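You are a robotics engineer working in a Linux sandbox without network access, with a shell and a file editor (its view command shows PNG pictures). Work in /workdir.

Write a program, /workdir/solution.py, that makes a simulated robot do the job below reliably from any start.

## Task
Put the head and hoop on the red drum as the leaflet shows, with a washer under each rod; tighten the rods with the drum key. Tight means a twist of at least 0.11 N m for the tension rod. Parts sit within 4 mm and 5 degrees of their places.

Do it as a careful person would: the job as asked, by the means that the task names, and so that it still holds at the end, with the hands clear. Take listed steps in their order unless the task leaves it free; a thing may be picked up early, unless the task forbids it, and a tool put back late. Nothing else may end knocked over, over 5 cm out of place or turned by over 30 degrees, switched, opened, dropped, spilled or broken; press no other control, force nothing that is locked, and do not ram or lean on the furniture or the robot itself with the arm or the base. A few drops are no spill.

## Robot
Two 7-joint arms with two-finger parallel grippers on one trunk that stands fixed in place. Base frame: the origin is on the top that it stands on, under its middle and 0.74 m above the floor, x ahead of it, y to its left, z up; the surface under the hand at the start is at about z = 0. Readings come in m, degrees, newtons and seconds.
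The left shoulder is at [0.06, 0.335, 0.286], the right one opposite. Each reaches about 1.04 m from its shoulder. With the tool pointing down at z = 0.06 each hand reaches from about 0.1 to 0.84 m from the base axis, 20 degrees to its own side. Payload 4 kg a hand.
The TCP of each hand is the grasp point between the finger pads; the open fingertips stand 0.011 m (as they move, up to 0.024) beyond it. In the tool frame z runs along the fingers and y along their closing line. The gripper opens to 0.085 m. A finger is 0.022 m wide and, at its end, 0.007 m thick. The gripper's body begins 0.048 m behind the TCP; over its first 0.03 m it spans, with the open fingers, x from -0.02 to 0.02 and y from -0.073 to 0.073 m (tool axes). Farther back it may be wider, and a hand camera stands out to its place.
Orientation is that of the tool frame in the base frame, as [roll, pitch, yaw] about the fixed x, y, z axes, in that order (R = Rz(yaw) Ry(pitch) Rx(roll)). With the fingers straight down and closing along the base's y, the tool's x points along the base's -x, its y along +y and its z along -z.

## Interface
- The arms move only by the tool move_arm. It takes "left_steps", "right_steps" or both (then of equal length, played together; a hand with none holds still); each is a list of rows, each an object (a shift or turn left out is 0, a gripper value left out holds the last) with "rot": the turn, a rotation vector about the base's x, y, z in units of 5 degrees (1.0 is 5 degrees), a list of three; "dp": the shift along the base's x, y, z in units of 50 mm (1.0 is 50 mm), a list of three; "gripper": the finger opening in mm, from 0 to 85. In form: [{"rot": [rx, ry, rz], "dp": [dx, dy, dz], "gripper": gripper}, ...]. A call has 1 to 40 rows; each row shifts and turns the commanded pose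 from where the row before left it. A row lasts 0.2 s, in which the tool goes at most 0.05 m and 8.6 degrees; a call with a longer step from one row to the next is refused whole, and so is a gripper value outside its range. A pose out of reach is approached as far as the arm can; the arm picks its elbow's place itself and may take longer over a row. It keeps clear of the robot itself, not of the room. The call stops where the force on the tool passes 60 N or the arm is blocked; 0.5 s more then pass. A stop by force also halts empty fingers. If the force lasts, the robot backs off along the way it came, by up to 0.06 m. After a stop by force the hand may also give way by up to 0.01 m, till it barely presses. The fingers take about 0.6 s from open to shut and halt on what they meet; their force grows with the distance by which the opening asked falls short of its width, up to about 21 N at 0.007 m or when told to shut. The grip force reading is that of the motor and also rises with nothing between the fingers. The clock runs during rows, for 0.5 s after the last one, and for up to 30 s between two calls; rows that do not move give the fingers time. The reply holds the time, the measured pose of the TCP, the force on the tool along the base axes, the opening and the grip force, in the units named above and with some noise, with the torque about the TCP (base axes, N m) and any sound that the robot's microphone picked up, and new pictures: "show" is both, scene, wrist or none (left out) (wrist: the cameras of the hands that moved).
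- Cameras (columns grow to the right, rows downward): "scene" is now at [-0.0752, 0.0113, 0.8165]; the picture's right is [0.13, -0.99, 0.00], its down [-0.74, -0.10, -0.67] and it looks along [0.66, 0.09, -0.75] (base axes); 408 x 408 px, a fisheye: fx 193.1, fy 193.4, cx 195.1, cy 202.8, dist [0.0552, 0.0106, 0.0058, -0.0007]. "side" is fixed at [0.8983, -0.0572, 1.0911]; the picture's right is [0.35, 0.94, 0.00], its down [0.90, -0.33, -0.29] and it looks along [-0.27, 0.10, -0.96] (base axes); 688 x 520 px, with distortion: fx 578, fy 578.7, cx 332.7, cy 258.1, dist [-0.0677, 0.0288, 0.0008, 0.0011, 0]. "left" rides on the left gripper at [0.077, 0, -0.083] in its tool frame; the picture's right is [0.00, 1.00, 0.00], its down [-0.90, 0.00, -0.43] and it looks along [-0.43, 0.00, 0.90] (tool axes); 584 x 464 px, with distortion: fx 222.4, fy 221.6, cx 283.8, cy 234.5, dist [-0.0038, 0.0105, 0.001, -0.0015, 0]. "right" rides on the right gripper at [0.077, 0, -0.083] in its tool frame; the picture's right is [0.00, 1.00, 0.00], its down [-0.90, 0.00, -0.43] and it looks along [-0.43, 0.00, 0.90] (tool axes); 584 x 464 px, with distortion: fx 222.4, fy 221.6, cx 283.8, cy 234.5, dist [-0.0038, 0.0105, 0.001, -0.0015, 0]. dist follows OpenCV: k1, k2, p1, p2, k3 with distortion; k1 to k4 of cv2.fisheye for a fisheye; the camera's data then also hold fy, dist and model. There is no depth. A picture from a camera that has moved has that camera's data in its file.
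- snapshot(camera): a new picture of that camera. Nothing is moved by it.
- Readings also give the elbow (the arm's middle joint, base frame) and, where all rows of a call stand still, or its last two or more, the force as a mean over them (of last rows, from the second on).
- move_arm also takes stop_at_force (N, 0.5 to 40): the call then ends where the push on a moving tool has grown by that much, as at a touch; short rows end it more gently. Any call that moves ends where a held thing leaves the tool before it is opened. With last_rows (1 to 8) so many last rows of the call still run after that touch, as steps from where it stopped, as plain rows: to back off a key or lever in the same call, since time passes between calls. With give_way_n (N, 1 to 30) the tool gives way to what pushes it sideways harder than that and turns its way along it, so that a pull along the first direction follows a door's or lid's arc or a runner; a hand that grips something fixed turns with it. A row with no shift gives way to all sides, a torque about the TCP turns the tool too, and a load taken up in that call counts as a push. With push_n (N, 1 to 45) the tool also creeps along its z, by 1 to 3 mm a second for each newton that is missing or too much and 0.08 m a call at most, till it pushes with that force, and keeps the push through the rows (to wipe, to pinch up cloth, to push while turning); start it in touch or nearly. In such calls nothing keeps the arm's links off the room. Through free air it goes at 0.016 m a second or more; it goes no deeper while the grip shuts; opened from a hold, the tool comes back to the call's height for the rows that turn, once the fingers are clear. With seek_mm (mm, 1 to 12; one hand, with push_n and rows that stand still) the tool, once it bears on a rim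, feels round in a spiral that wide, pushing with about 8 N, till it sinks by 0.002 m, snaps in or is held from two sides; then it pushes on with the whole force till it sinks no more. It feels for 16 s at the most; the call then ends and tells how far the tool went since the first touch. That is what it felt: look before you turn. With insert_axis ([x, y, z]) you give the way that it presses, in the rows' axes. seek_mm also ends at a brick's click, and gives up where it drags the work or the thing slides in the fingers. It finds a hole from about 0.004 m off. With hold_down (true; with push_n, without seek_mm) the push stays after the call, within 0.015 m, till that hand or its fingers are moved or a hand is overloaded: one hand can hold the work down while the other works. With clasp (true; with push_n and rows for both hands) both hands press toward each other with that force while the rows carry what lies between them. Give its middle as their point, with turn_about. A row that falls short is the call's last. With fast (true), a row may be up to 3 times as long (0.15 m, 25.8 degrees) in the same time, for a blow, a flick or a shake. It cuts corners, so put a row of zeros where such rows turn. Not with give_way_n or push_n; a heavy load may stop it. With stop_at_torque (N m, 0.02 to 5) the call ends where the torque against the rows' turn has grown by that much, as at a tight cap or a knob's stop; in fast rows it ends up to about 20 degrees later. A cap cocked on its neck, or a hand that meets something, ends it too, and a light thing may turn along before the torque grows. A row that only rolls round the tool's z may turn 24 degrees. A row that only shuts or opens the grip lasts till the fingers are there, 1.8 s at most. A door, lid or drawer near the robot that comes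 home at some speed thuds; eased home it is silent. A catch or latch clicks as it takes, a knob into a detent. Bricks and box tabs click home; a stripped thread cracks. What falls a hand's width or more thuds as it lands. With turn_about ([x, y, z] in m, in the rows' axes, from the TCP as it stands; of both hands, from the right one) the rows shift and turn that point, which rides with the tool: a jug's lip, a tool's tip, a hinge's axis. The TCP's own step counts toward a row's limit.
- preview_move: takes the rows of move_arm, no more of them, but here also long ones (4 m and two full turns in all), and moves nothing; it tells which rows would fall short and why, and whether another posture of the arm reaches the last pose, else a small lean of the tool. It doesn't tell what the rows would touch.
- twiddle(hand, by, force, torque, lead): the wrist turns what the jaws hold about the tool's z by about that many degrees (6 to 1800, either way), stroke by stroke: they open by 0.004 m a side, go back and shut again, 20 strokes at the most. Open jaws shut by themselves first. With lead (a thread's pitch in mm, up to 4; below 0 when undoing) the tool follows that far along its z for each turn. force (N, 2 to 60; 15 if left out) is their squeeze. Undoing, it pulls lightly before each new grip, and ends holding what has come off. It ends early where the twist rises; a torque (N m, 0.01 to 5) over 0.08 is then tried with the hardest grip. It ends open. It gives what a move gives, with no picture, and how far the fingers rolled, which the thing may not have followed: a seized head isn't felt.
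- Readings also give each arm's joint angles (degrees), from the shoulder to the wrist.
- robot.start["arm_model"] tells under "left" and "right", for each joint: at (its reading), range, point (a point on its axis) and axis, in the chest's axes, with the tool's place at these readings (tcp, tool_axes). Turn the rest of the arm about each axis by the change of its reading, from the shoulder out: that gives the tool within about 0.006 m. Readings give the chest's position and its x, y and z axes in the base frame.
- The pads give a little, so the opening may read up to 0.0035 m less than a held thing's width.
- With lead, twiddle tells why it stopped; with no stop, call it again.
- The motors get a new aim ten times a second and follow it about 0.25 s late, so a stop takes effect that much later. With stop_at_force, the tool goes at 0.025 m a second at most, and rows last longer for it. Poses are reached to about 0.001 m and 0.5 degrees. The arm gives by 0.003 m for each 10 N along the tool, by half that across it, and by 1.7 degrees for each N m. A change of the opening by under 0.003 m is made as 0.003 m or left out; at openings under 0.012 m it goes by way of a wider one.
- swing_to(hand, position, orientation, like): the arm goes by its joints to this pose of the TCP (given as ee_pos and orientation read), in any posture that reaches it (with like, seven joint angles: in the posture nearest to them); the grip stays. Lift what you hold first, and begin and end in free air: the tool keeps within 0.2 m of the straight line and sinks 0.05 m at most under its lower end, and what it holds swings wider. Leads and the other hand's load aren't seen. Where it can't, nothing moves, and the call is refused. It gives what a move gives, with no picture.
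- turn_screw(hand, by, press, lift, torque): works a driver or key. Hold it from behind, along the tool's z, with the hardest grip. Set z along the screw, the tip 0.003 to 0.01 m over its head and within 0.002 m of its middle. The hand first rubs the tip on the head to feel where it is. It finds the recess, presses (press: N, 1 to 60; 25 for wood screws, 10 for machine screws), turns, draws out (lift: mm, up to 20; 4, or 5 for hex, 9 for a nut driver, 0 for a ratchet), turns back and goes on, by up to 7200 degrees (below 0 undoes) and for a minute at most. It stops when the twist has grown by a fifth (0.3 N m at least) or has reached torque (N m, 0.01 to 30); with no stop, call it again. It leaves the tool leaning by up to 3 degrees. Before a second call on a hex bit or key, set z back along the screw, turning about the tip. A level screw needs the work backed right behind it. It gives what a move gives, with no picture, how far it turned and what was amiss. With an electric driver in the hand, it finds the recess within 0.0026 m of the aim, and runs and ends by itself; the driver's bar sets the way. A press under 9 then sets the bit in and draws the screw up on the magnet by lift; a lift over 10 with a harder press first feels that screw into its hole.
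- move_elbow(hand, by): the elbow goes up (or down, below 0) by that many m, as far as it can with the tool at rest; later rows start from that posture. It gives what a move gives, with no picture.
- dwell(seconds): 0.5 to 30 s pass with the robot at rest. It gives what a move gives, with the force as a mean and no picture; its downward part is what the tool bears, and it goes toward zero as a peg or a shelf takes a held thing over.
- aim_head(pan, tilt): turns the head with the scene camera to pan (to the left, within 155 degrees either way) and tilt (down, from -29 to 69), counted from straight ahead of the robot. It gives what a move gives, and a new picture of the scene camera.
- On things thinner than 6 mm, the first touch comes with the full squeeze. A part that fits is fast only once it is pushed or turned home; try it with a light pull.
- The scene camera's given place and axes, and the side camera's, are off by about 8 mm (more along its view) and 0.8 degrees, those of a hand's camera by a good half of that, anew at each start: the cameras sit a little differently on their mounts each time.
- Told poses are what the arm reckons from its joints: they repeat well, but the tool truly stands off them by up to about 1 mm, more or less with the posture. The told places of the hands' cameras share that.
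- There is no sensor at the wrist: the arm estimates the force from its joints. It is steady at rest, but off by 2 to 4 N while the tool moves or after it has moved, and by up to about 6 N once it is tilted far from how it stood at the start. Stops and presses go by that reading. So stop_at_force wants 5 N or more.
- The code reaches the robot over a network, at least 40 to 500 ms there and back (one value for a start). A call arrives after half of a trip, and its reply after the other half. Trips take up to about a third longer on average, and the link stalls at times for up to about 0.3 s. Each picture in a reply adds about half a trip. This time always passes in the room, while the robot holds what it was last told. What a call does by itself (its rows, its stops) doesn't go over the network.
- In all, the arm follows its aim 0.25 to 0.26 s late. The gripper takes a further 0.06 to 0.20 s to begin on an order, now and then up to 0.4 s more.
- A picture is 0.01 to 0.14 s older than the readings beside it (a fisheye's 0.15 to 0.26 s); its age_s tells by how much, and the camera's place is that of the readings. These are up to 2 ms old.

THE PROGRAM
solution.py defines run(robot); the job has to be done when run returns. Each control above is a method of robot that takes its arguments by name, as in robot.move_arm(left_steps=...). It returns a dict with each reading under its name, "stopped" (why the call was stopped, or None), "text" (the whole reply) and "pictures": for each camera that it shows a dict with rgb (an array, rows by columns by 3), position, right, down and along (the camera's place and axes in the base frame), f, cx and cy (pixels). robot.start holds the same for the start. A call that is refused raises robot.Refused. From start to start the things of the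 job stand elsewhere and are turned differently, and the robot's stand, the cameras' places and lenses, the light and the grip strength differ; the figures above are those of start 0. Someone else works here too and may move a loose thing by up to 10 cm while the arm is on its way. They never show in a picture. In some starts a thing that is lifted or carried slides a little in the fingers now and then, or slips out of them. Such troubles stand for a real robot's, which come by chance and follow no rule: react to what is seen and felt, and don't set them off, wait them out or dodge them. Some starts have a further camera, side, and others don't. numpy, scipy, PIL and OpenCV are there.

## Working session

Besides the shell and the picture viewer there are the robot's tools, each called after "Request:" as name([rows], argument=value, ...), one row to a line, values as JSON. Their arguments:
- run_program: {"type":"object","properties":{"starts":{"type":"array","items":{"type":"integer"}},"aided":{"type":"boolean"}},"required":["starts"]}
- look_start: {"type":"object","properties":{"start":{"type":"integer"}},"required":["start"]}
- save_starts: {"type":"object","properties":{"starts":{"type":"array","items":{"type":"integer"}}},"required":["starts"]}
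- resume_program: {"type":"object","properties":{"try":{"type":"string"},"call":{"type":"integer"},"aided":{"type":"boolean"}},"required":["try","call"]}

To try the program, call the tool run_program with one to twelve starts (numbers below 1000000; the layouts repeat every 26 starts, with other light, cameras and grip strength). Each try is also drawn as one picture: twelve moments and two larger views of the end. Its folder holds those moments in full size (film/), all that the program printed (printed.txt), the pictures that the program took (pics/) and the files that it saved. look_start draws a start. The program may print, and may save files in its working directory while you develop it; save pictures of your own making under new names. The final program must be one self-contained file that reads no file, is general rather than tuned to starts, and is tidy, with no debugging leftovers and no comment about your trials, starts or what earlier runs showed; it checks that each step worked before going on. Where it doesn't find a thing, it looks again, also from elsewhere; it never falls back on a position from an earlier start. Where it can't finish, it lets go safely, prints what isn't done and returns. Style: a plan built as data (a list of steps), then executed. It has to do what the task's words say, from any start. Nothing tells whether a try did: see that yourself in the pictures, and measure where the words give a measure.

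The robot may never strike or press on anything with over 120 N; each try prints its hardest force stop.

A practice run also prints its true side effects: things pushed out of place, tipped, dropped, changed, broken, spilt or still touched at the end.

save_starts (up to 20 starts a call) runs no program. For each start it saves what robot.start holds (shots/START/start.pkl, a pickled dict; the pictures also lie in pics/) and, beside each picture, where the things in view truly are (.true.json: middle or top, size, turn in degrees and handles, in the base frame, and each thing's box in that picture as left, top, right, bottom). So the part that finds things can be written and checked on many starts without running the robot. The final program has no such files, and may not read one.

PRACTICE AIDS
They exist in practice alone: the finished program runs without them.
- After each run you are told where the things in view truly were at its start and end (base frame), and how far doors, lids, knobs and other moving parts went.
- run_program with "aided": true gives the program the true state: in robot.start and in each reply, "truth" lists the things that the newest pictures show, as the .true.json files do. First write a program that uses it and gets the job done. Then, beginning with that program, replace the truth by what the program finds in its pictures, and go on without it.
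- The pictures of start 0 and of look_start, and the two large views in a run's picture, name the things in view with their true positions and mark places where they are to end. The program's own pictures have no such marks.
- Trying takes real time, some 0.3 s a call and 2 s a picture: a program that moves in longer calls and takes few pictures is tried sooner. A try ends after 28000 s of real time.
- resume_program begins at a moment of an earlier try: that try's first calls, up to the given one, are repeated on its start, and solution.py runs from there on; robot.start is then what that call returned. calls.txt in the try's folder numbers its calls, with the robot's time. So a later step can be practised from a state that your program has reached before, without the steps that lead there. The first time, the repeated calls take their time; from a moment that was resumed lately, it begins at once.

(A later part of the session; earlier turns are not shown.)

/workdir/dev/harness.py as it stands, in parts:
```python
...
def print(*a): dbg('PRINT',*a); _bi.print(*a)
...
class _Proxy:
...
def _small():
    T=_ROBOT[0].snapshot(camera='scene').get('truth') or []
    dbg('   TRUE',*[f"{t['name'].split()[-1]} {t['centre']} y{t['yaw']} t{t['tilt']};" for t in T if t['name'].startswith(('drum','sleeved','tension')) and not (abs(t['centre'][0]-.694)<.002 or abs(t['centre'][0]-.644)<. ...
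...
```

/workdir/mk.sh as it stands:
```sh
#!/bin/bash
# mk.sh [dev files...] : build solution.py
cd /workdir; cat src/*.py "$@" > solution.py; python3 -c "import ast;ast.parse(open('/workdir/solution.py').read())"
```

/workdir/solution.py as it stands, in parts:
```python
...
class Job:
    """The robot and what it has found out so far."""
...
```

View /tmp/s70b.png

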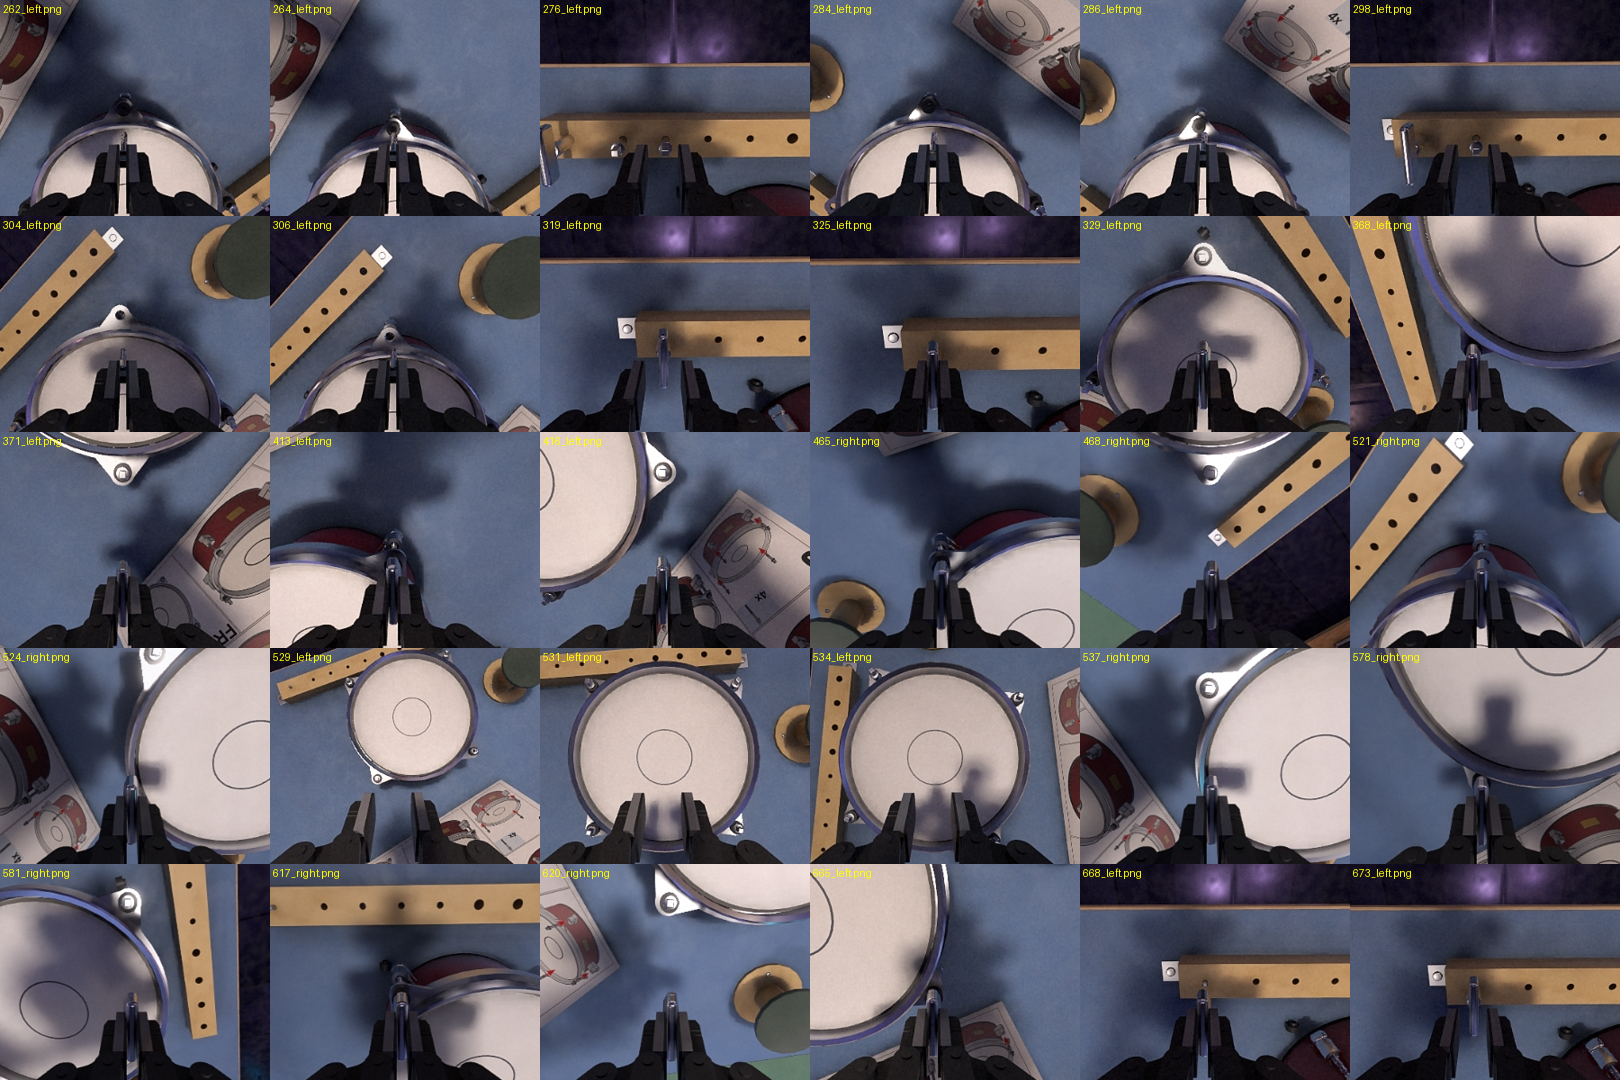

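```bash
cd /workdir && cat dev/harness.py dev/s10.py; cat summ.sh show.sh t44.py; ls dev
```

```text
# ================= development harness (never part of the final program)
import pickle as _pk, os as _os, time as _time, traceback as _tb, builtins as _bi
_MADE=[0]; _MOST=[1100]; _LONGEST=[4200]; _T0=_time.time()
_OUT=open('out.txt','w'); _VIEWS=[]; _TAG=['']; _N=[0]; _W=[110]; _ROBOT=[None]; _TRUTH=[None]
def dbg(*a):
    _OUT.write(' '.join(str(x) for x in a)+'\n'); _OUT.flush()
def print(*a): dbg('PRINT',*a); _bi.print(*a)
mm=lambda x:np.round(np.array(x)*1000,1).tolist()
class _Proxy:
    def __init__(s,r): s._r=r; s.start=r.start; s.Refused=r.Refused
    def __getattr__(s,n):
        f=getattr(s._r,n)
        def g(**k):
            _N[0]+=1; _MADE[0]+=1
            if _MADE[0]>_MOST[0] or _time.time()-_T0>_LONGEST[0]: raise RuntimeError('harness limit')
            r=f(**k)
            if r.get('truth') is not None: _TRUTH[0]=r['truth']
            if n!='snapshot':
                hs=[h for h in('left','right') if h+'_steps' in k or k.get('hand')==h or n=='dwell']
                ex=[l for l in r['text'].split('\n') if not l.startswith(('time','left_','right_','chest','head pan','left joints','right joints'))]
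                dbg(f"  #{_N[0]} t={r['time']} {n if n!='move_arm' else len(k.get('left_steps') or k.get('right_steps'))}",*[f"{h[0]} {mm(r[h+'_ee_pos'])} {r[h+'_orientation']} F{r[h+'_contact_force']} Tz{r[h+'_ft_torque'][2]} w{r[h+'_grip_width']*1000:.1f} q7={r[h+'_joint angles'][6]}" for h in hs],('>> '+' | '.join(e[:_W[0]] for e in ex)) if ex else '')
            return r
        return g
_look0=Hand.look
def _look(self):
    v=_look0(self)
    _VIEWS.append(dict(tag=_TAG[0],n=_N[0],cam=self.name,pic=v.picture,at=v.pose.at,axes=v.pose.axes,opening=v.opening,mount=self.mount.copy(),truth=_TRUTH[0]))
    dbg(f'  #{_N[0]} view {len(_VIEWS)-1} {self.name}')
    return v
Hand.look=_look
def _save():
    for k in range(0,len(_VIEWS),40): _pk.dump(_VIEWS[k:k+40],open(f'log{k//40}.pkl','wb'))
def true(name): return [t for t in (_TRUTH[0] or []) if t['name']==name]
def _tr(names=('drum shell','drum head','drum hoop')):
    T=_ROBOT[0].snapshot(camera='scene').get('truth') or []
    dbg('   TRUE',*[f"{t['name'][5:]} {t['centre']} y{t['yaw']} t{t['tilt']};" for t in T if t['name'] in names])
def _trace(name):
    f=globals()[name]
    def g(*a,**k):
        r=f(*a,**k); dbg('   =',name,_fmt(r)); return r
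    globals()[name]=g
def _fmt(r):
    if isinstance(r,Spot): return f'Spot({mm(r.at)},{r.yaw:.2f},{np.round(r.tilt,2).tolist()})'
    if isinstance(r,tuple): return '('+', '.join(_fmt(x) for x in r)+')'
    if isinstance(r,np.ndarray): return str(mm(r))
    if isinstance(r,float): return f'{r:.4g}'
    return str(r)
for _n in ('find_ring','find_shell','find_turn','refit_hoop','find_hoop','find_leaflet','find_rack','solve_mount','choose_clasp','with_ears','resting_hoop'): _trace(_n)
def _dump(job,index):
    rig=job.rig; robot=rig.robot; rig.robot=None; rd=rig.readings; rig.readings={k:v for k,v in rd.items() if k!='pictures'}
    import copyreg
    try: _pk.dump(_flat(job),open(f'state_{index:02d}_{_N[0]}.pkl','wb'))
    finally: rig.robot=robot; rig.readings=rd
def _flat(o):
    if isinstance(o,Hand): return ('Hand',o.name)
    if isinstance(o,Job): return dict(job={k:_flat(v) for k,v in vars(o).items() if k not in('rig','left','right')},hands={h.name:{k:_flat(v) for k,v in vars(h).items() if k!='rig'} for h in o.rig.hands})
    if hasattr(o,'__dataclass_fields__'): return ('DC',type(o).__name__,{k:_flat(v) for k,v in vars(o).items()})
    if isinstance(o,list): return [_flat(x) for x in o]
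    if isinstance(o,dict): return {k:_flat(v) for k,v in o.items()}
    return o
def _unflat(o,job):
    if isinstance(o,tuple) and o and isinstance(o[0],str) and o[0]=='Hand': return getattr(job,o[1])
    if isinstance(o,tuple) and o and isinstance(o[0],str) and o[0]=='DC': return globals()[o[1]](**{k:_unflat(v,job) for k,v in o[2].items()})
    if isinstance(o,list): return [_unflat(x,job) for x in o]
    if isinstance(o,dict): return {k:_unflat(v,job) for k,v in o.items()}
    return o
def _restore(robot,path):
    import glob as _g
    path=_g.glob(path)[0]; st=_pk.load(open(path,'rb')); _N[0]=int(path[:-4].split('_')[-1])
    s0=_pk.load(open('/workdir/shots/0/start.pkl','rb')); robot.start=dict(robot.start); robot.start.setdefault('arm_model',s0['arm_model'])
    job=Job(robot)
    for k,v in st['job'].items(): setattr(job,k,_unflat(v,job))
    for h in job.rig.hands:
        for k,v in st['hands'][h.name].items(): setattr(h,k,_unflat(v,job))
    return job
_locate0=locate
def locate(views,shape,guess,reach=0.005,least=0.25):
    r=_locate0(views,shape,guess,reach,-9)
    m=agreement(views,lambda v:r.put(shape(turn(-r.yaw*UP)@(v.eye-r.at))))
    d=r.at-guess.at
    dbg(f'   = {shape.__name__} {mm(r.at)} d(rad,tan)={mm([d@heading(guess.yaw),d@heading(guess.yaw+90)])} match {m:.2f} view {len(_VIEWS)-1}')
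    _VIEWS[-1].setdefault('fits',[]).append((shape.__name__,guess.at,guess.yaw,r.at,m))
    return r if m>least else None
def _small():
    T=_ROBOT[0].snapshot(camera='scene').get('truth') or []
    dbg('   TRUE',*[f"{t['name'].split()[-1]} {t['centre']} y{t['yaw']} t{t['tilt']};" for t in T if t['name'].startswith(('drum','sleeved','tension')) and not (abs(t['centre'][0]-.694)<.002 or abs(t['centre'][0]-.644)<.002 and t['centre'][2]<.06)])
_flat0=_flat; _unflat0=_unflat
def _flat(o):
    if isinstance(o,Grasp): return ('Grasp',o.hand.name,o.part.name,o.tip)
    return _flat0(o)
def _unflat(o,job):
    if isinstance(o,tuple) and o and isinstance(o[0],str) and o[0]=='Grasp':
        h=getattr(job,o[1]); g=Grasp(h,globals()[o[2].upper()],h.pose.at); g.tip=o[3]; return g
    return _unflat0(o,job)
def _rodtruth(hand,at):
    T=_ROBOT[0].snapshot(camera=hand.name).get('truth') or []
    return [(t['name'][:3],t['centre'],t['yaw'],t['tilt']) for t in T if t['name'] in('tension rod','sleeved washer','drum key') and norm(level(np.array(t['centre'])-at))<0.02]
_thread0=thread_rod
def thread_rod(grasp,axis,side,swing):
    r=_thread0(grasp,axis,side,swing); dbg('THREAD',grasp.hand.name,mm(swing@turn(side*UP))[:2],r,f'z{grasp.foot[2]*1e3:.1f}',_rodtruth(grasp.hand,axis)); return r
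_firm0=Grasp.firm
def _firm(self):
    hand=self.hand; P=[]; p0=hand.rig.play; across=hand.aim.axes[:,1]
    def play(*a,**k): r=p0(*a,**k); P.append(hand.pose.at@across); return r
    hand.rig.play=play
    try: r=_firm0(self)
    finally: del hand.rig.play
    dbg('FIRM',f'{(P[0]-P[1])*1e3:.1f}'); return r
Grasp.firm=_firm
_rest0=resting_hoop
def resting_hoop(views,guess):
    origin, = search(views, HOOP, grid(guess, 0.006, 0.001, guess[2]), 1.0)
    shift, match = fit(views, lambda values, view: placed(HOOP, origin + level(values)), (0, 0), (0.001, 0.001), (0.7,))
    dbg('FLAT',mm(origin+level(shift)),f'{match:.2f}'); return _rest0(views,guess)
_release0=Strokes.release
def _release(self):
    w=self.hand.opening; t=_release0(self); dbg('TWIST',f'{self.rod.turned:.0f} {t:.2f} w{w*1000:.1f}'); return t
Strokes.release=_release
def _go(job,first=0,last=99):
    t0=_time.time()
    try:
        for i,(name,f,*a) in enumerate(PLAN):
            if not first<=i<=last: continue
            _TAG[0]=f.__name__; dbg('STEP',i,name,f'real {_time.time()-t0:.0f} robot {job.rig.readings["time"]}')
            if not attempt(job,name,f,*a): dbg('GAVEUP',name); _wreck(job); give_up(job,PLAN[i:]); break
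            if f in(fit_hoop_on,clear_hands) or i==14: _small()
            _dump(job,i)
    except Exception:
        dbg('FAIL',_tb.format_exc())
    _save()
def _wreck(job):
    _TAG[0]='wreck'; _small()
    for h in job.rig.hands: h.look()
def run(robot):
    _MOST[0]=1100; _LONGEST[0]=4200
    robot=_ROBOT[0]=_Proxy(robot); _go(Job(robot))
#!/bin/bash
# summ.sh RUN : troubles per start
for d in /workdir/runs/$1_start*; do echo "== ${d##*/} last: $(grep ^STEP $d/out.txt | tail -1)"; grep -E "^PRINT|^GAVEUP|Error|^FAIL" $d/out.txt | cut -c1-150; grep HELD $d/out.txt | awk '{gsub(/[][,]/,""); if ($3*$3+$4*$4+$5*$5>6 || $7>2) print "   ",$0}'; done
#!/bin/bash
# show.sh run [from] [to] : compact log
f=$(ls -d /workdir/runs/$1* | head -1)/out.txt
awk -v p="${2:-STEP}" -v q="${3:-^NEVER}" '$0~p{f=1} $0~q{f=0} f' $f | grep -vE "^  #[0-9]+ view|= find_ring|TRUE" | sed 's/ Tz[-0-9.]* / /g; s/ q7=[-0-9.]*//g; s/, / /g; s/ t=[0-9.]*//; s/stopped in row.*changed by.*/touch/; s/d(rad tan)=/d/; s/d(rad,tan)=/d/' | cut -c1-${W:-170}
from dv import *
import sys
L=load(sys.argv[1]); last=set()
for i,l in enumerate(L):
    if l['truth']:
        s={(tuple(t['centre']),t['tilt']) for t in tru(l,sys.argv[2]) if abs(t['centre'][0]-.694)>.003 and abs(t['centre'][0]-.644)>.002}
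        new={x for x in s if all(norm(np.array(x[0])-y[0])>.0025 or abs(x[1]-y[1])>3 for y in last)}
        if new: print(i,l['tag'],l['n'],*new)
        last|=new
e1.py
e10.py
e11.py
e12.py
e13.py
e14.py
e2.py
e3.py
e4.py
e5.py
e6.py
e7.py
e8.py
e9.py
harness.py
kin.py
lib0.py
r1.py
r2.py
s1.py
s10.py
s11.py
s12.py
s13.py
s14.py
s2.py
s3.py
s4.py
s5.py
s6.py
s7.py
s8.py
s9.py
st.py
```

```bash
cd /workdir && cat src/i_lost.py
```

```text
# ---------------------------------------------------------------- a part that has slipped from the fingers

SHANK, SHAFT = 0.0057, 0.0024
TABLE_END = 0.06  # how far the table goes on behind the rack
KNOWN_BY = {WASHER.name: 0.8, ROD.name: 0.45, KEY.name: 0.55}  # the least match of a loose part's outline
MEETING = np.array([0.50, 0.0, 0.26])  # where one hand passes a part to the other


def whole_key(eye):
    return np.vstack([key_shape(eye), post(eye, SHANK, 0.0, KEY_TALL - KEY_WING[2])[14:]])


def whole_rod(eye):
    radius, z = ROD_COLLAR
    return np.vstack([post(eye, SHAFT, 0.0, z - 0.003)[28:], arc(radius, z - 0.0018, 12), arc(radius, z, 12),
                      post(eye, 0.003, z, ROD_LONG)[14:]])


@dataclass
class Grip:
    """Fingers at a point (x, z) of a part, closing along one of its axes or at a slant, which turns the part."""
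    point: tuple
    line: int
    width: float
    slant: float = 0.0

    @property
    def opening(self):
        return self.width + 0.014 + 2 * FINGER_HALF * np.tan(np.radians(abs(self.slant)))


@dataclass
class Rest:
    """A way in which a loose part comes to rest."""
    shape: object
    tall: float
    tilt: tuple  # its turn from upright, a rotation vector
    middle: float  # the height of its middle
    tips: float  # the height at which fingertips pinch it
    grips: list  # the first is the surest
    steady: bool = True  # whether it can be taken for use as it lies


RESTS = {
    WASHER.name: [Rest(washer_shape, WASHER_TALL, (0, 0, 0), 0.009, 0.0075, [Grip((0, 0), k, WASHER.width) for k in (0, 1)])],
    ROD.name: [Rest(whole_rod, ROD_LONG, (0, 0, 0), 0.030, ROD.grip, [Grip((0, 0), k, ROD.width) for k in (0, 1)]),
               Rest(whole_rod, ROD_LONG, (87, 0, 0), 0.004, 0.0008,
                    [Grip((0, z), 0, 2 * SHAFT, slant) for z in (0.028, 0.036, 0.016) for slant in (0, 25, -25, 45, -45, 60, -60)]
                    + [Grip((0, 0.030), 2, ROD_LONG)]),
               Rest(whole_rod, ROD_LONG, (125, 0, 0), 0.019, 0.007, [Grip((0, 0.040), 0, 2 * SHAFT, slant) for slant in (0, 25, -25)], False)],
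    KEY.name: [Rest(whole_key, KEY_TALL, (0, 0, 0), 0.020, KEY.grip, [Grip((x, 0), 1, KEY.width) for x in (0.0, 0.018, -0.018)]),
               Rest(whole_key, KEY_TALL, (99, 0, 0), 0.0073, 0.0015,
                    [Grip((0, 0.008), 0, 2 * SHANK), Grip((0, 0.035), 0, KEY_WING[0]), Grip((0, 0.020), 2, KEY_TALL),
                     *(Grip((x, 0.0325), 2, KEY_WING[2]) for x in (0.020, -0.020))]),
               Rest(whole_key, KEY_TALL, (0, 53, 0), 0.0165, 0.030,
                    [Grip((-0.008, 0.0325), 1, KEY.width, slant) for slant in (0, 30, -30)], False)],
}


@dataclass
class Loose:
    """A part that rests on the table, on the rack or on the head's skin."""
    rest: Rest
    floor: float
    pose: Pose

    @property
    def middle(self):
        return self.pose.point(self.rest.tall / 2 * UP)

    def outline(self, view):
        outline = self.rest.shape((view.eye - self.pose.at) @ self.pose.axes)
        return np.hstack([self.pose.point(outline[:, :3]), outline[:, 3:] @ self.pose.axes.T])


class Backdrop(View):
    """What a view shows of a bare level surface, where bright metal stands out as fine detail."""

    def __init__(self, job, view, floor):
        super().__init__(view.picture, view.pose, view.opening, view.mount)
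        if floor == SKIN:
            bare = self.covered(arc(SHELL_RADIUS, SKIN, centre=job.drum.at))
            bare *= self.covered(placed(arc(*HOOP_INNER_TOP), level(job.drum.at, HOOP_SEAT)))
        else:
            bodies = [np.vstack([arc(radius, z, 48, centre=foot) for z in (floor, top)])
                      for foot, radius, top in job.posts() if top > floor]
            bodies += [np.vstack([job.leaflet_face + shift for shift in 0.007 * heading(np.arange(45, 360, 90))])]
            table = grid((job.rack.at[0] + TABLE_END - 0.3, self.eye[1]), 0.3, 0.05)
            rack = np.vstack([arc(2 * RACK_HALF, RACK_TOP, centre=job.slot(along)) for along in RACK_ENDS])
            bare = self.covered(rack if floor else table) * (1 - np.max([self.covered(body) for body in bodies], 0))
        self.open_sight = cv2.erode(self.open_sight * bare, np.ones((5, 5), np.uint8))
        plain = cv2.medianBlur(np.ascontiguousarray(view.picture["rgb"]), 11)
        fine = np.minimum(abs(cv2.GaussianBlur(np.log((self.rgb + 50) / (plain + 50.0)), (0, 0), 0.6).mean(2)), 0.11)
        fine = np.maximum(fine - 2 * np.median(fine) - 0.008, 0).astype(np.float32) * self.open_sight
        marks = [placed(RING, job.ring), *(arc(WASHER_BORE, RACK_TOP, 12, centre=job.slot(RACK_PITCH * k)) for k in range(8))]
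        cv2.polylines(fine, [np.round(self.project(mark[:, :3])).astype(np.int32) for mark in marks], True, 0.0, 3)
        self.floor, self.detail = floor, 14 * cv2.GaussianBlur(fine, (0, 0), 1.4)

    def covered(self, points):
        hull = cv2.convexHull(self.project(points[:, :3]).astype(np.int32))
        return cv2.fillConvexPoly(np.zeros_like(self.open_sight), hull, 1.0)

    def edges(self, outline, blur=0.7):
        return super().edges(outline, blur) + sample(self.detail, self.project(outline[..., :3]))

    def explained(self, outline):
        """How much of the picture an outline accounts for; what it claims in vain counts against it."""
        _, apart = np.unique(np.round(self.project(outline[:, :3]) / 3), axis=0, return_index=True)
        return (self.edges(outline[apart]) - 0.25).sum()

    def specks(self):
        """The places below the camera that show the most fine detail, each with how much."""
        points, found = grid(self.eye, 0.16, 0.002, self.floor), []
        busy = sample(self.detail, self.project(points)).reshape(161, 161)
        busy = cv2.GaussianBlur(busy, (0, 0), 6.0).ravel()
        while len(found) < 3 and busy.max() > 0.08:
            found.append((busy.max(), points[busy.argmax()]))
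            busy[np.linalg.norm(points - found[-1][1], axis=1) < 0.045] = 0
        return found


def fit_rest(views, rest, place):
    """The likeliest pose, in one way of resting, of a part at about a place."""
    def loose(values):
        axes = turn(values[2] * UP) @ turn(rest.tilt)
        return Loose(rest, place[2], pose_with(rest.tall / 2 * UP, place + level(values, rest.middle), axes))

    def model(values, view):
        return loose(values).outline(view)

    def merit(values):
        return sum(view.explained(model(values, view)) for view in views)
    guesses = [np.r_[search(views, model((0, 0, yaw), views[0])[::2], grid((0, 0), 0.026, 0.002), 1.5)[0][:2], yaw]
               for yaw in range(0, 360 if any(rest.tilt) else 180, 10)]
    fits = [fit(views, model, guess, (0.001, 0.001, 2.0))[0] for guess in sorted(guesses, key=merit)[-4:]]
    return loose(max(fits, key=merit))


def identify(views, part, place):
    """A loose part at about a place; None if it is not there."""
    loose = max((fit_rest(views, rest, place) for rest in RESTS[part.name]),
                key=lambda loose: sum(view.explained(loose.outline(view)) for view in views))
    return loose if np.mean([view.edges(loose.outline(view)).mean() for view in views]) > KNOWN_BY[part.name] else None


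def look_down(job, hand, eye, swing, floor):
    """A view straight down from `eye`, with the hand raised and turned as far as it needs for room."""
    def option(up, more):
        pose = viewpoint(eye + up * UP, bearing(eye - hand.shoulder) + swing + more)
        gap, spare = job.gaps(pose.point(gripper_points(WIDE_OPEN))).min(), hand.spare_reach(pose)
        return min(gap, REACH - FOLDED - spare, 0.02) - 0.02 * up - 0.00002 * abs(more), pose
    _, pose = max((option(*choice) for choice in product(np.arange(0.0, 0.2, 0.02), (0, 90, -90, 180))), key=lambda option: option[0])
    return Backdrop(job, job.alone(hand).look_from(pose, CRUISE, WIDE_OPEN), floor)


def likely_places(job):
    """The specks on the head's skin, on the table round the drum and on the rack, the plainest first."""
    over_rack = level(job.slot(0.21), 0.28) + 0.03 * heading(0)
    over_table = [level(job.drum.at, 0.30) + 0.16 * heading(a) for a in (-120, -60, 0, 60, 120)]
    over_table.insert(3, over_rack)
    for eyes, floor, most in (([level(job.drum.at, 0.33)], SKIN, 2), (over_table, 0.0, 5), ([over_rack], RACK_TOP, 2)):
        specks = [speck for eye in eyes for speck in look_down(job, job.on_side(eye), eye, 0.0, floor).specks()]
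        places = []
        for _, place in sorted(specks, key=lambda speck: -speck[0]):
            if all(norm(place - other) > 0.025 for other in places):
                places.append(place)
        yield from places[:most]


def find_loose(job, part):
    """Take a closer look at every likely place, from two sides that the drum does not block."""
    for place in likely_places(job):
        hand, floor = job.on_side(place), place[2]
        free = bearing(place - job.drum.at) + 180 * (floor == SKIN)
        eyes = [level(place, 0.24 + floor / 2) + 0.045 * heading(free + a) for a in (65, -65)]
        loose = identify([look_down(job, hand, eye, swing, floor) for eye, swing in zip(eyes, (35, -35))], part, place)
        if loose is not None:
            return loose
    raise Trouble(f"the {part.name} was not found")


class Pinch:
    """A loose part, picked up any way that the room round it allows."""

    def __init__(self, job, loose, hands, grips, leans):
        self.job, self.loose = job, loose
        ease, self.hand, self.grip, tool = max((self.option(*choice) for choice in product(hands, grips, (90, -90), leans)),
                                                key=lambda option: option[0])
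        if ease < -0.003:
            raise Trouble("there is no room to pick a loose part up")
        hand = job.alone(self.hand)
        hand.travel(tool.shifted(0.02 * UP), CRUISE, self.grip.opening)
        hand.settle(tool.shifted(0.008 * UP), fingertip(self.grip.width) * UP)
        hand.feel(hand.aim.shifted((tool.at[2] - hand.pose.at[2]) * UP))
        hand.grip(0.0)
        self.tool, job.pinch = hand.pose, self
        hand.rise(0.03)
        self.check()

    def option(self, hand, grip, swing, lean):
        """How easy a grip is, with the hand, the grip and the tool's pose."""
        job, loose, (x, z) = self.job, self.loose, grip.point
        side = bearing(loose.pose.axes[:, grip.line]) + grip.slant + swing
        low_corner = (0.007 * np.sign(lean), 0.0, fingertip(grip.width))
        tool = pose_with(low_corner, loose.pose.point((x, 0.0, z)), tool_axes(side, lean, side))
        tool = tool.shifted((loose.floor + loose.rest.tips - tool.point(gripper_points(grip.width))[:, 2].min()) * UP)
        hull = tool.point(gripper_points(grip.opening))
        inside_hoop = HOOP_INNER_TOP[0] - np.linalg.norm((hull - job.drum.at)[:, :2], axis=1)
        ease = min(np.maximum(job.gaps(hull), inside_hoop if loose.floor == SKIN else -1).min(), hand.spare_reach(tool.shifted(0.03 * UP)), 0.006)
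        return ease - 0.00003 * (abs(lean) + abs(grip.slant)) - 0.0001 * norm(tool.at - hand.shoulder), hand, grip, tool

    def holds(self):
        return self.hand.opening > 0.002

    def check(self):
        if not self.holds():
            raise Trouble("a loose part is not in the fingers")

    def carry(self, axes, foot, height):
        """Bring the part to a pose."""
        part = self.loose.pose
        goal = pose_with((part.at - self.tool.at) @ self.tool.axes, foot, axes @ part.axes.T @ self.tool.axes)
        self.job.alone(self.hand).travel(goal, height)
        self.check()

    def lay_on_head(self):
        """Put the part down on the middle of the skin; one that stood on edge is tipped, so that it falls flat."""
        hand, loose, job = self.hand, self.loose, self.job
        axes = turn(-30 * hand.outward * bool(loose.rest.tilt[1]) * heading(0)) @ turn(-self.tool.side * UP) @ loose.pose.axes
        self.carry(axes, level(job.drum.at, SKIN + loose.rest.middle + 0.02) - axes[:, 2] * loose.rest.tall / 2, CRUISE)
        hand.feel(hand.aim.shifted(-0.0195 * UP))
        hand.grip(hand.opening + 0.014)
        job.pinch = None
        hand.rise(0.04)

    def pass_to(self, taker, part):
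        """Hold the part upright from the side, for the other hand to take from above."""
        giver, yaw = self.hand, 90 - 80 * self.hand.outward
        if abs(giver.opening - self.grip.width) > 0.0025:
            raise Trouble(f"the {part.name} sits askew in the fingers")
        self.carry(turn(yaw * UP), MEETING, 0.3)
        foot = giver.pose.point((self.loose.pose.at - self.tool.at) @ self.tool.axes) + 0.0015 * UP
        taker.travel(part.pose(foot + 0.022 * UP, wrap(yaw, 180)), 0.3, part.opening)
        if seize(self.job, taker, part, foot, wrap(yaw, 180)) is not None:
            self.job.pinch = None
            giver.grip(0.03)
            giver.move(giver.aim.shifted(-0.06 * giver.aim.axes[:, 2]), 0.015)
            giver.park()
        return self.job.held


def retrieve(job, part, hand):
    """Find a part that is not at its place and get it into a hand, by way of the head's skin, where there is room."""
    for _ in range(3):
        loose = find_loose(job, part)
        rest, other = loose.rest, job.right if hand is job.left else job.left
        if norm(level(loose.middle - job.drum.at)) > 0.06 or not rest.steady:
            Pinch(job, loose, job.rig.hands, rest.grips, (0, 10, -10, 20, -20, 30, -30)).lay_on_head()
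        elif rest.tilt[0]:
            Pinch(job, loose, [other], rest.grips[:1], [0]).pass_to(hand, part)
            break
        else:
            side = wrap(bearing(loose.pose.axes[:, 0]), 180)
            take(job, job.alone(hand), part, rest.shape, Spot(loose.pose.at, side), side)
            break
    if job.held is None:
        raise Trouble(f"the {part.name} could not be picked up")
    return job.held
```

```bash
cd /workdir && cp solution.py final_047.py && cp -r src src_047 && cat > dev/s15.py <<'E'
_thread1=thread_rod
def thread_rod(grasp,axis,side,swing):
    r=_thread1(grasp,axis,side,swing); _small(); return r
def run(robot):
    robot=_ROBOT[0]=_Proxy(robot); _go(Job(robot),0,14)
E
./mk.sh dev/harness.py dev/s15.py
```

```text
(no output)
```

Request:
run_program(starts=[70,63], aided=true)

```text
start 70: the program crashed; ended at 0 s after 0 calls; force stops 0; side effects: none; picture: runs/048_start70/film.png
truly, at the start (base frame, m): drum shell middle [0.524, -0.066, 0.05], turned -178.0 degrees; drum head middle [0.56, -0.295, 0.069], turned 90.0 degrees; drum hoop middle [0.554, 0.322, 0.015], turned -156.0 degrees; sleeved washer middle [0.694, -0.17, 0.033], turned 90.0 degrees; sleeved washer middle [0.694, -0.132, 0.033], turned 90.0 degrees; sleeved washer middle [0.694, -0.094, 0.033], turned 90.0 degrees; sleeved washer middle [0.694, -0.056, 0.033], turned 90.0 degrees; tension rod middle [0.694, -0.018, 0.03], turned 90.0 degrees; tension rod middle [0.694, 0.02, 0.03], turned 90.0 degrees; tension rod middle [0.694, 0.058, 0.03], turned 90.0 degrees; tension rod middle [0.694, 0.096, 0.03], turned 90.0 degrees; leaflet middle [0.221, -0.022, 0.133], turned 102.0 degrees; drum key middle [0.694, 0.145, 0.05],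 turned -180.0 degrees
truly, at the end (base frame, m): drum shell middle [0.524, -0.066, 0.05], turned -178.0 degrees; drum head middle [0.56, -0.295, 0.069], turned 90.0 degrees; drum hoop middle [0.554, 0.322, 0.015], turned -156.0 degrees; sleeved washer middle [0.694, -0.17, 0.033], turned 90.0 degrees; sleeved washer middle [0.694, -0.132, 0.033], turned 90.0 degrees; sleeved washer middle [0.694, -0.094, 0.033], turned 90.0 degrees; sleeved washer middle [0.694, -0.056, 0.033], turned 90.0 degrees; tension rod middle [0.694, -0.018, 0.03], turned 90.0 degrees; tension rod middle [0.694, 0.02, 0.03], turned 90.0 degrees; tension rod middle [0.694, 0.058, 0.03], turned 90.0 degrees; tension rod middle [0.694, 0.096, 0.03], turned 90.0 degrees; leaflet middle [0.221, -0.022, 0.133], turned 102.0 degrees; drum key middle [0.694, 0.145, 0.05], turned -180.0 degrees
Traceback (most recent call last):
  File "solution.py", line 2179, in run
    robot=_ROBOT[0]=_Proxy(robot); _go(Job(robot),0,14)
                                   ^^^
NameError: name '_go' is not defined

start 63: the program crashed; ended at 0 s after 0 calls; force stops 0; side effects: none; picture: runs/048_start63/film.png
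truly, at the start (base frame, m): drum shell middle [0.506, -0.027, 0.05], turned -25.0 degrees; drum head middle [0.56, -0.295, 0.069], turned 90.0 degrees; drum hoop middle [0.5, 0.294, 0.015], turned 18.0 degrees; sleeved washer middle [0.694, -0.17, 0.033], turned 90.0 degrees; sleeved washer middle [0.694, -0.132, 0.033], turned 90.0 degrees; sleeved washer middle [0.694, -0.094, 0.033], turned 90.0 degrees; sleeved washer middle [0.694, -0.056, 0.033], turned 90.0 degrees; tension rod middle [0.694, -0.018, 0.03], turned 90.0 degrees; tension rod middle [0.694, 0.02, 0.03], turned 90.0 degrees; tension rod middle [0.694, 0.058, 0.03], turned 90.0 degrees; tension rod middle [0.694, 0.096, 0.03], turned 90.0 degrees; leaflet middle [0.205, -0.015, 0.133], turned 98.0 degrees; drum key middle [0.694, 0.145, 0.05], turned -180.0 degrees
truly, at the end (base frame, m): drum shell middle [0.506, -0.027, 0.05], turned -25.0 degrees; drum head middle [0.56, -0.295, 0.069], turned 90.0 degrees; drum hoop middle [0.5, 0.294, 0.015], turned 18.0 degrees; sleeved washer middle [0.694, -0.17, 0.033], turned 90.0 degrees; sleeved washer middle [0.694, -0.132, 0.033], turned 90.0 degrees; sleeved washer middle [0.694, -0.094, 0.033], turned 90.0 degrees; sleeved washer middle [0.694, -0.056, 0.033], turned 90.0 degrees; tension rod middle [0.694, -0.018, 0.03], turned 90.0 degrees; tension rod middle [0.694, 0.02, 0.03], turned 90.0 degrees; tension rod middle [0.694, 0.058, 0.03], turned 90.0 degrees; tension rod middle [0.694, 0.096, 0.03], turned 90.0 degrees; leaflet middle [0.205, -0.015, 0.133], turned 98.0 degrees; drum key middle [0.694, 0.145, 0.05], turned -180.0 degrees
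Traceback (most recent call last):
  File "solution.py", line 2179, in run
    robot=_ROBOT[0]=_Proxy(robot); _go(Job(robot),0,14)
                                   ^^^
NameError: name '_go' is not defined
```

```bash
cd /workdir && ./mk.sh dev/harness.py dev/s10.py dev/s15.py && python3 -c "
import runpy,os; os.chdir('/tmp'); g=runpy.run_path('/workdir/solution.py'); print('_go' in g)"
```

```text
True
```

Request:
run_program(starts=[70,63], aided=true)

```text
start 70: the program ran to its end; ended at 518 s after 280 calls; force stops 0; side effects: none; picture: runs/049_start70/film.png
truly, at the start (base frame, m): drum shell middle [0.524, -0.066, 0.05], turned -178.0 degrees; drum head middle [0.56, -0.295, 0.069], turned 90.0 degrees; drum hoop middle [0.554, 0.322, 0.015], turned -156.0 degrees; sleeved washer middle [0.694, -0.17, 0.033], turned 90.0 degrees; sleeved washer middle [0.694, -0.132, 0.033], turned 90.0 degrees; sleeved washer middle [0.694, -0.094, 0.033], turned 90.0 degrees; sleeved washer middle [0.694, -0.056, 0.033], turned 90.0 degrees; tension rod middle [0.694, -0.018, 0.03], turned 90.0 degrees; tension rod middle [0.694, 0.02, 0.03], turned 90.0 degrees; tension rod middle [0.694, 0.058, 0.03], turned 90.0 degrees; tension rod middle [0.694, 0.096, 0.03], turned 90.0 degrees; leaflet middle [0.221, -0.022, 0.133], turned 102.0 degrees; drum key middle [0.694, 0.145, 0.05], turned -180.0 degrees
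truly, at the end (base frame, m): drum shell middle [0.524, -0.066, 0.05], turned -177.0 degrees; drum head middle [0.523, -0.066, 0.093], turned 76.0 degrees; drum hoop middle [0.524, -0.066, 0.098], turned -177.0 degrees; sleeved washer middle [0.606, 0.024, 0.097], turned 139.0 degrees; sleeved washer middle [0.434, 0.016, 0.097], turned -130.0 degrees; sleeved washer middle [0.442, -0.156, 0.097], turned -43.0 degrees; sleeved washer middle [0.614, -0.148, 0.097], turned 48.0 degrees; tension rod middle [0.606, 0.024, 0.09], turned 137.0 degrees; tension rod middle [0.434, 0.016, 0.09], turned -133.0 degrees; tension rod middle [0.441, -0.156, 0.09], turned -43.0 degrees; tension rod middle [0.614, -0.148, 0.09], turned 47.0 degrees; microphone barrel middle [0.34, -0.63, 0.052], turned -90.0 degrees; drum key middle [0.694, 0.145, 0.05], turned -180.0 degrees; microphone body middle [0.37, -0.73, 0.024], turned -90.0 degrees; leaflet middle [0.221, -0.022, 0.133], turned 102.0 degrees

start 63: the program ran to its end; ended at 457 s after 281 calls; force stops 0; side effects: none; picture: runs/049_start63/film.png
truly, at the start (base frame, m): drum shell middle [0.506, -0.027, 0.05], turned -25.0 degrees; drum head middle [0.56, -0.295, 0.069], turned 90.0 degrees; drum hoop middle [0.5, 0.294, 0.015], turned 18.0 degrees; sleeved washer middle [0.694, -0.17, 0.033], turned 90.0 degrees; sleeved washer middle [0.694, -0.132, 0.033], turned 90.0 degrees; sleeved washer middle [0.694, -0.094, 0.033], turned 90.0 degrees; sleeved washer middle [0.694, -0.056, 0.033], turned 90.0 degrees; tension rod middle [0.694, -0.018, 0.03], turned 90.0 degrees; tension rod middle [0.694, 0.02, 0.03], turned 90.0 degrees; tension rod middle [0.694, 0.058, 0.03], turned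 90.0 degrees; tension rod middle [0.694, 0.096, 0.03], turned 90.0 degrees; leaflet middle [0.205, -0.015, 0.133], turned 98.0 degrees; drum key middle [0.694, 0.145, 0.05], turned -180.0 degrees
truly, at the end (base frame, m): drum shell middle [0.503, -0.028, 0.05], turned -24.0 degrees; drum head middle [0.503, -0.028, 0.093], turned 90.0 degrees; drum hoop middle [0.503, -0.028, 0.098], turned -24.0 degrees; sleeved washer middle [0.617, 0.016, 0.097], turned 75.0 degrees; sleeved washer middle [0.46, 0.085, 0.097], turned -133.0 degrees; sleeved washer middle [0.389, -0.072, 0.098], turned -60.0 degrees; sleeved washer middle [0.547, -0.142, 0.097], turned -69.0 degrees; tension rod middle [0.617, 0.015, 0.09], turned 111.0 degrees; tension rod middle [0.46, 0.086, 0.09], turned -159.0 degrees; tension rod middle [0.389, -0.072, 0.09], turned -69.0 degrees; tension rod middle [0.547, -0.142, 0.09], turned 21.0 degrees; microphone barrel middle [0.34, -0.63, 0.052], turned -90.0 degrees; drum key middle [0.694, 0.145, 0.05], turned -180.0 degrees; leaflet middle [0.205, -0.015, 0.133], turned 98.0 degrees; microphone body middle [0.37, -0.73, 0.024], turned -90.0 degrees
```

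```bash
cd /workdir && W=230 ./show.sh 049_start70 "STEP 11 " "STEP 13 " ; echo ======; W=230 ./show.sh 049_start63 "STEP 11 " "STEP 12 "
```

```text
STEP 11 put rod 1 into its lug real 313 robot 349.1
  #184 18 r [693.3 -18.2 97.9] [179.9 -9.8 -0.3] F[-0.3 1.3 0.3] w20.0 
   = racked_rod [694.5 -17.8 0.0] d[-0.9 -0.3] match 0.42 view 58
  #186 4 r [693.5 -18.1 85.5] [179.9 -9.8 -0.3] F[-0.1 1.4 0.5] w20.0 
  #187 5 r [694.1 -17.6 76.6] [179.9 -9.8 -0.3] F[-0.5 0.1 -0.4] w20.0 
  #188 1 r [694.1 -17.6 76.7] [179.9 -9.8 -0.3] F[-0.3 -0.2 -0.3] w5.2 
  #189 8 r [693.6 -17.5 121.4] [179.9 -9.9 -0.3] F[0.6 1.4 -3.0] w5.2 
  #190 15 r [590.7 7.8 204.3] [180.0 -9.7 46.8] F[-1.6 1.3 -0.1] w5.2 
  #192 3 r [605.5 22.9 203.9] [180.0 -9.7 46.8] F[-0.8 0.7 0.0] w5.2 
   = washer_on_ear [606.3 23.9 94.0] d[0.1 -0.1] match 0.46 view 60
  #194 4 r [606.4 24.0 185.8] [180.0 -9.7 46.8] F[-1.5 0.4 -2.2] w5.2 
  #195 19 r [605.8 23.9 147.8] [180.0 -9.7 46.8] F[-0.7 1.5 -1.3] w5.2 
  #196 3 r [607.4 24.1 146.1] [180.0 -9.7 46.8] F[-0.6 0.7 -1.8] w5.2 
  #197 3 r [607.4 24.0 145.7] [180.0 -9.7 46.8] F[0.0 0.8 -2.2] w5.2 
  #198 3 r [607.5 23.9 145.7] [180.0 -9.7 46.8] F[0.0 1.1 -2.4] w5.2 
  #199 6 r [607.6 24.1 136.3] [180.0 -9.8 46.8] F[2.5 1.1 0.8] w5.2 
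  #200 3 r [607.7 24.0 136.3] [-179.9 -9.8 46.9] F[-0.1 3.5 0.9] w5.2 
  #201 3 r [607.6 24.0 136.3] [179.9 -9.9 46.7] F[3.6 1.2 0.8] w5.2 
  #202 1 r [607.6 24.0 136.3] [179.9 -9.9 46.8] F[2.6 1.7 0.5] w5.2 
FIRM 0.1
THREAD right [0.0 0.0] True z59.6 [('sle' [0.607 0.024 0.097] 138.0 0) ('ten' [0.607 0.024 0.09] 137.0 0)]
  #205 1 r [606.8 23.5 135.2] [179.9 -9.9 46.8] F[0.4 0.8 -2.7] w15.9 
  #206 3 r [606.3 24.2 165.4] [179.9 -9.9 46.8] F[0.2 0.6 -2.4] w15.9 
STEP 12 put rod 2 into its lug real 374 robot 387.5
  #207 17 r [449.0 -420.4 279.1] [180.0 0.0 -0.2] F[1.1 2.5 -1.4] w15.9 
  #208 20 l [693.4 20.8 99.6] [-179.9 -9.6 0.0] F[0.7 -1.1 0.3] w20.4 
   = racked_rod [693.6 19.3 0.0] d[-1.7 -1.2] match 0.48 view 61
  #210 4 l [693.2 18.5 84.9] [-179.9 -9.6 0.0] F[-0.1 -0.4 0.8] w20.4 
  #211 3 l [693.2 19.4 84.7] [-179.9 -9.6 0.0] F[-0.5 -0.9 0.2] w20.4 
  #212 4 l [693.0 19.4 77.0] [-179.9 -9.6 0.0] F[-0.4 -0.5 0.0] w20.4 
  #213 1 l [693.0 19.7 77.1] [-179.9 -9.9 0.0] F[-0.6 0.0 0.6] w5.2 
  #214 8 l [693.3 19.4 121.1] [-179.9 -9.9 0.0] F[1.3 0.4 -0.5] w5.2 
  #215 26 l [449.6 1.6 204.9] [179.9 -9.8 137.1] F[0.1 -0.8 0.6] w5.2 
  #217 3 l [433.8 16.9 204.9] [179.9 -9.8 137.1] F[0.6 -1.0 0.7] w5.2 
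   = washer_on_ear [434.1 15.3 94.0] d[-1.2 0.2] match 0.40 view 63
  #219 4 l [433.9 14.5 185.9] [179.9 -9.8 137.0] F[0.3 -1.6 -0.2] w5.2 
  #220 3 l [434.5 14.6 186.0] [179.9 -9.8 137.0] F[0.5 -1.5 -0.9] w5.2 
  #221 19 l [434.8 14.5 149.9] [179.9 -9.8 137.1] F[0.7 -2.3 -0.5] w5.2 
  #222 3 l [434.6 16.5 146.9] [179.9 -9.8 137.1] F[1.8 -2.0 -0.4] w5.2 
  #223 3 l [435.3 16.3 145.3] [179.9 -9.8 137.1] F[2.3 -2.8 -0.8] w5.2 
  #224 6 l [435.4 16.2 136.5] [179.9 -9.8 137.1] F[0.2 -2.5 1.1] w5.2 
  #225 3 l [435.4 16.2 136.5] [180.0 -9.8 137.0] F[-1.2 -3.9 1.2] w5.2 
  #226 3 l [435.3 16.1 136.5] [179.8 -9.8 137.1] F[1.5 -1.2 1.0] w5.2 
  #227 1 l [435.3 16.2 136.5] [179.9 -9.8 137.1] F[0.3 -2.4 1.1] w5.2 
FIRM 0.1
THREAD left [0.0 0.0] True z59.4 [('sle' [0.434 0.017 0.097] -133.0 0) ('ten' [0.435 0.017 0.09] -133.0 0)]
  #230 1 l [435.2 16.3 135.4] [179.9 -9.8 137.1] F[0.6 -2.3 -1.7] w15.9 
  #231 3 l [435.5 16.0 165.9] [179.9 -9.7 137.1] F[2.1 -3.0 -1.8] w15.9 
======
STEP 11 put rod 1 into its lug real 277 robot 303.5
  #179 21 r [692.5 -16.2 98.4] [-179.8 -9.9 -0.2] F[-0.9 0.3 -0.1] w20.1 
   = racked_rod [693.1 -16.5 0.0] d[-0.8 -0.5] match 0.42 view 53
  #181 4 r [691.9 -16.6 84.8] [-179.8 -9.8 -0.2] F[0.3 -0.2 0.1] w20.1 
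  #182 4 r [692.2 -16.5 76.8] [-179.8 -9.8 -0.2] F[-1.9 -0.5 1.7] w20.1 
  #183 1 r [692.2 -16.4 77.1] [-179.8 -9.9 -0.2] F[-1.9 -0.4 2.1] w5.1 
  #184 8 r [691.6 -16.3 121.6] [-179.8 -9.9 -0.1] F[-3.9 0.6 -0.1] w5.1 
  #185 11 r [597.3 9.1 204.1] [-179.9 -9.8 20.4] F[-1.5 1.0 1.8] w5.1 
  #187 3 r [617.3 17.0 203.7] [-179.9 -9.8 20.4] F[-3.1 -0.9 1.4] w5.1 
   = washer_on_ear [618.7 17.2 94.0] d[0.1 -0.2] match 0.51 view 55
  #189 4 r [618.3 16.9 185.6] [-179.9 -9.8 20.4] F[-2.7 1.2 0.0] w5.1 
  #190 19 r [618.5 16.7 150.1] [-179.9 -9.8 20.4] F[-1.6 0.9 2.2] w5.1 
  #191 3 r [618.3 16.7 146.3] [-179.9 -9.8 20.4] F[-1.9 1.0 1.3] w5.1 
  #192 6 r [618.2 16.8 138.8] [-179.9 -9.9 20.4] F[-2.5 -2.1 7.1] w5.1 
  #193 3 r [618.3 16.8 138.8] [-179.8 -9.9 20.5] F[-2.8 -0.7 6.9] w5.1 
  #194 3 r [618.2 16.8 138.8] [-180.0 -9.9 20.4] F[-2.3 -3.5 7.2] w5.1 
  #195 1 r [618.2 16.8 138.8] [-179.9 -9.9 20.4] F[-2.5 -2.1 7.1] w5.1 
FIRM 0.0
THREAD right [0.0 0.0] True z61.7 [('sle' [0.62 0.016 0.097] 111.0 0) ('ten' [0.62 0.016 0.09] 110.0 0)]
  #198 1 r [618.2 16.8 138.7] [-179.9 -9.9 20.4] F[-0.4 -0.6 1.1] w16.0 
  #199 3 r [617.8 16.5 165.0] [-179.9 -9.9 20.4] F[-0.1 0.4 -0.8] w16.0 
```

```bash
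cd /workdir && sed -n 215,240p runs/047_start70/calls.txt | tr '\n' ';' && cat > solution.py <<'E'
def run(robot):
    s=robot.start
    for h in('left','right'): print(h,s[h+'_ee_pos'],s[h+'_orientation'],s[h+'_contact_force'],s[h+'_grip_width'],s[h+'_elbow'])
    seen=set()
    for cam in('scene','side','right','left'):
        try: T=robot.snapshot(camera=cam).get('truth') or []
        except Exception as e: continue
        for t in T:
            if t['name'].startswith(('drum','sleeved','tension')) and abs(t['centre'][0]-.694)>.002:
                l=f"{t['name']} {t['centre']} y{t['yaw']} t{t['tilt']}"
                if l not in seen: seen.add(l); print(l)
E
```

```text
215 404.8 s move_arm;216 409.1 s move_arm;217 413.9 s move_arm;218 414.2 s snapshot;219 416.0 s move_arm;220 417.3 s move_arm;221 418.9 s move_arm;222 420.3 s move_arm;223 422.7 s move_arm;224 428.7 s move_arm;225 428.9 s snapshot;226 430.5 s move_arm;227 430.8 s snapshot;228 432.6 s move_arm;229 437.2 s move_arm;230 438.6 s move_arm;231 440.6 s move_arm;232 441.9 s move_arm;233 443.3 s move_arm;234 444.3 s move_arm;235 445.9 s move_arm;236 447.3 s move_arm;237 453.9 s move_arm;238 454.2 s snapshot;239 456.0 s move_arm;240 457.3 s move_arm;
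```

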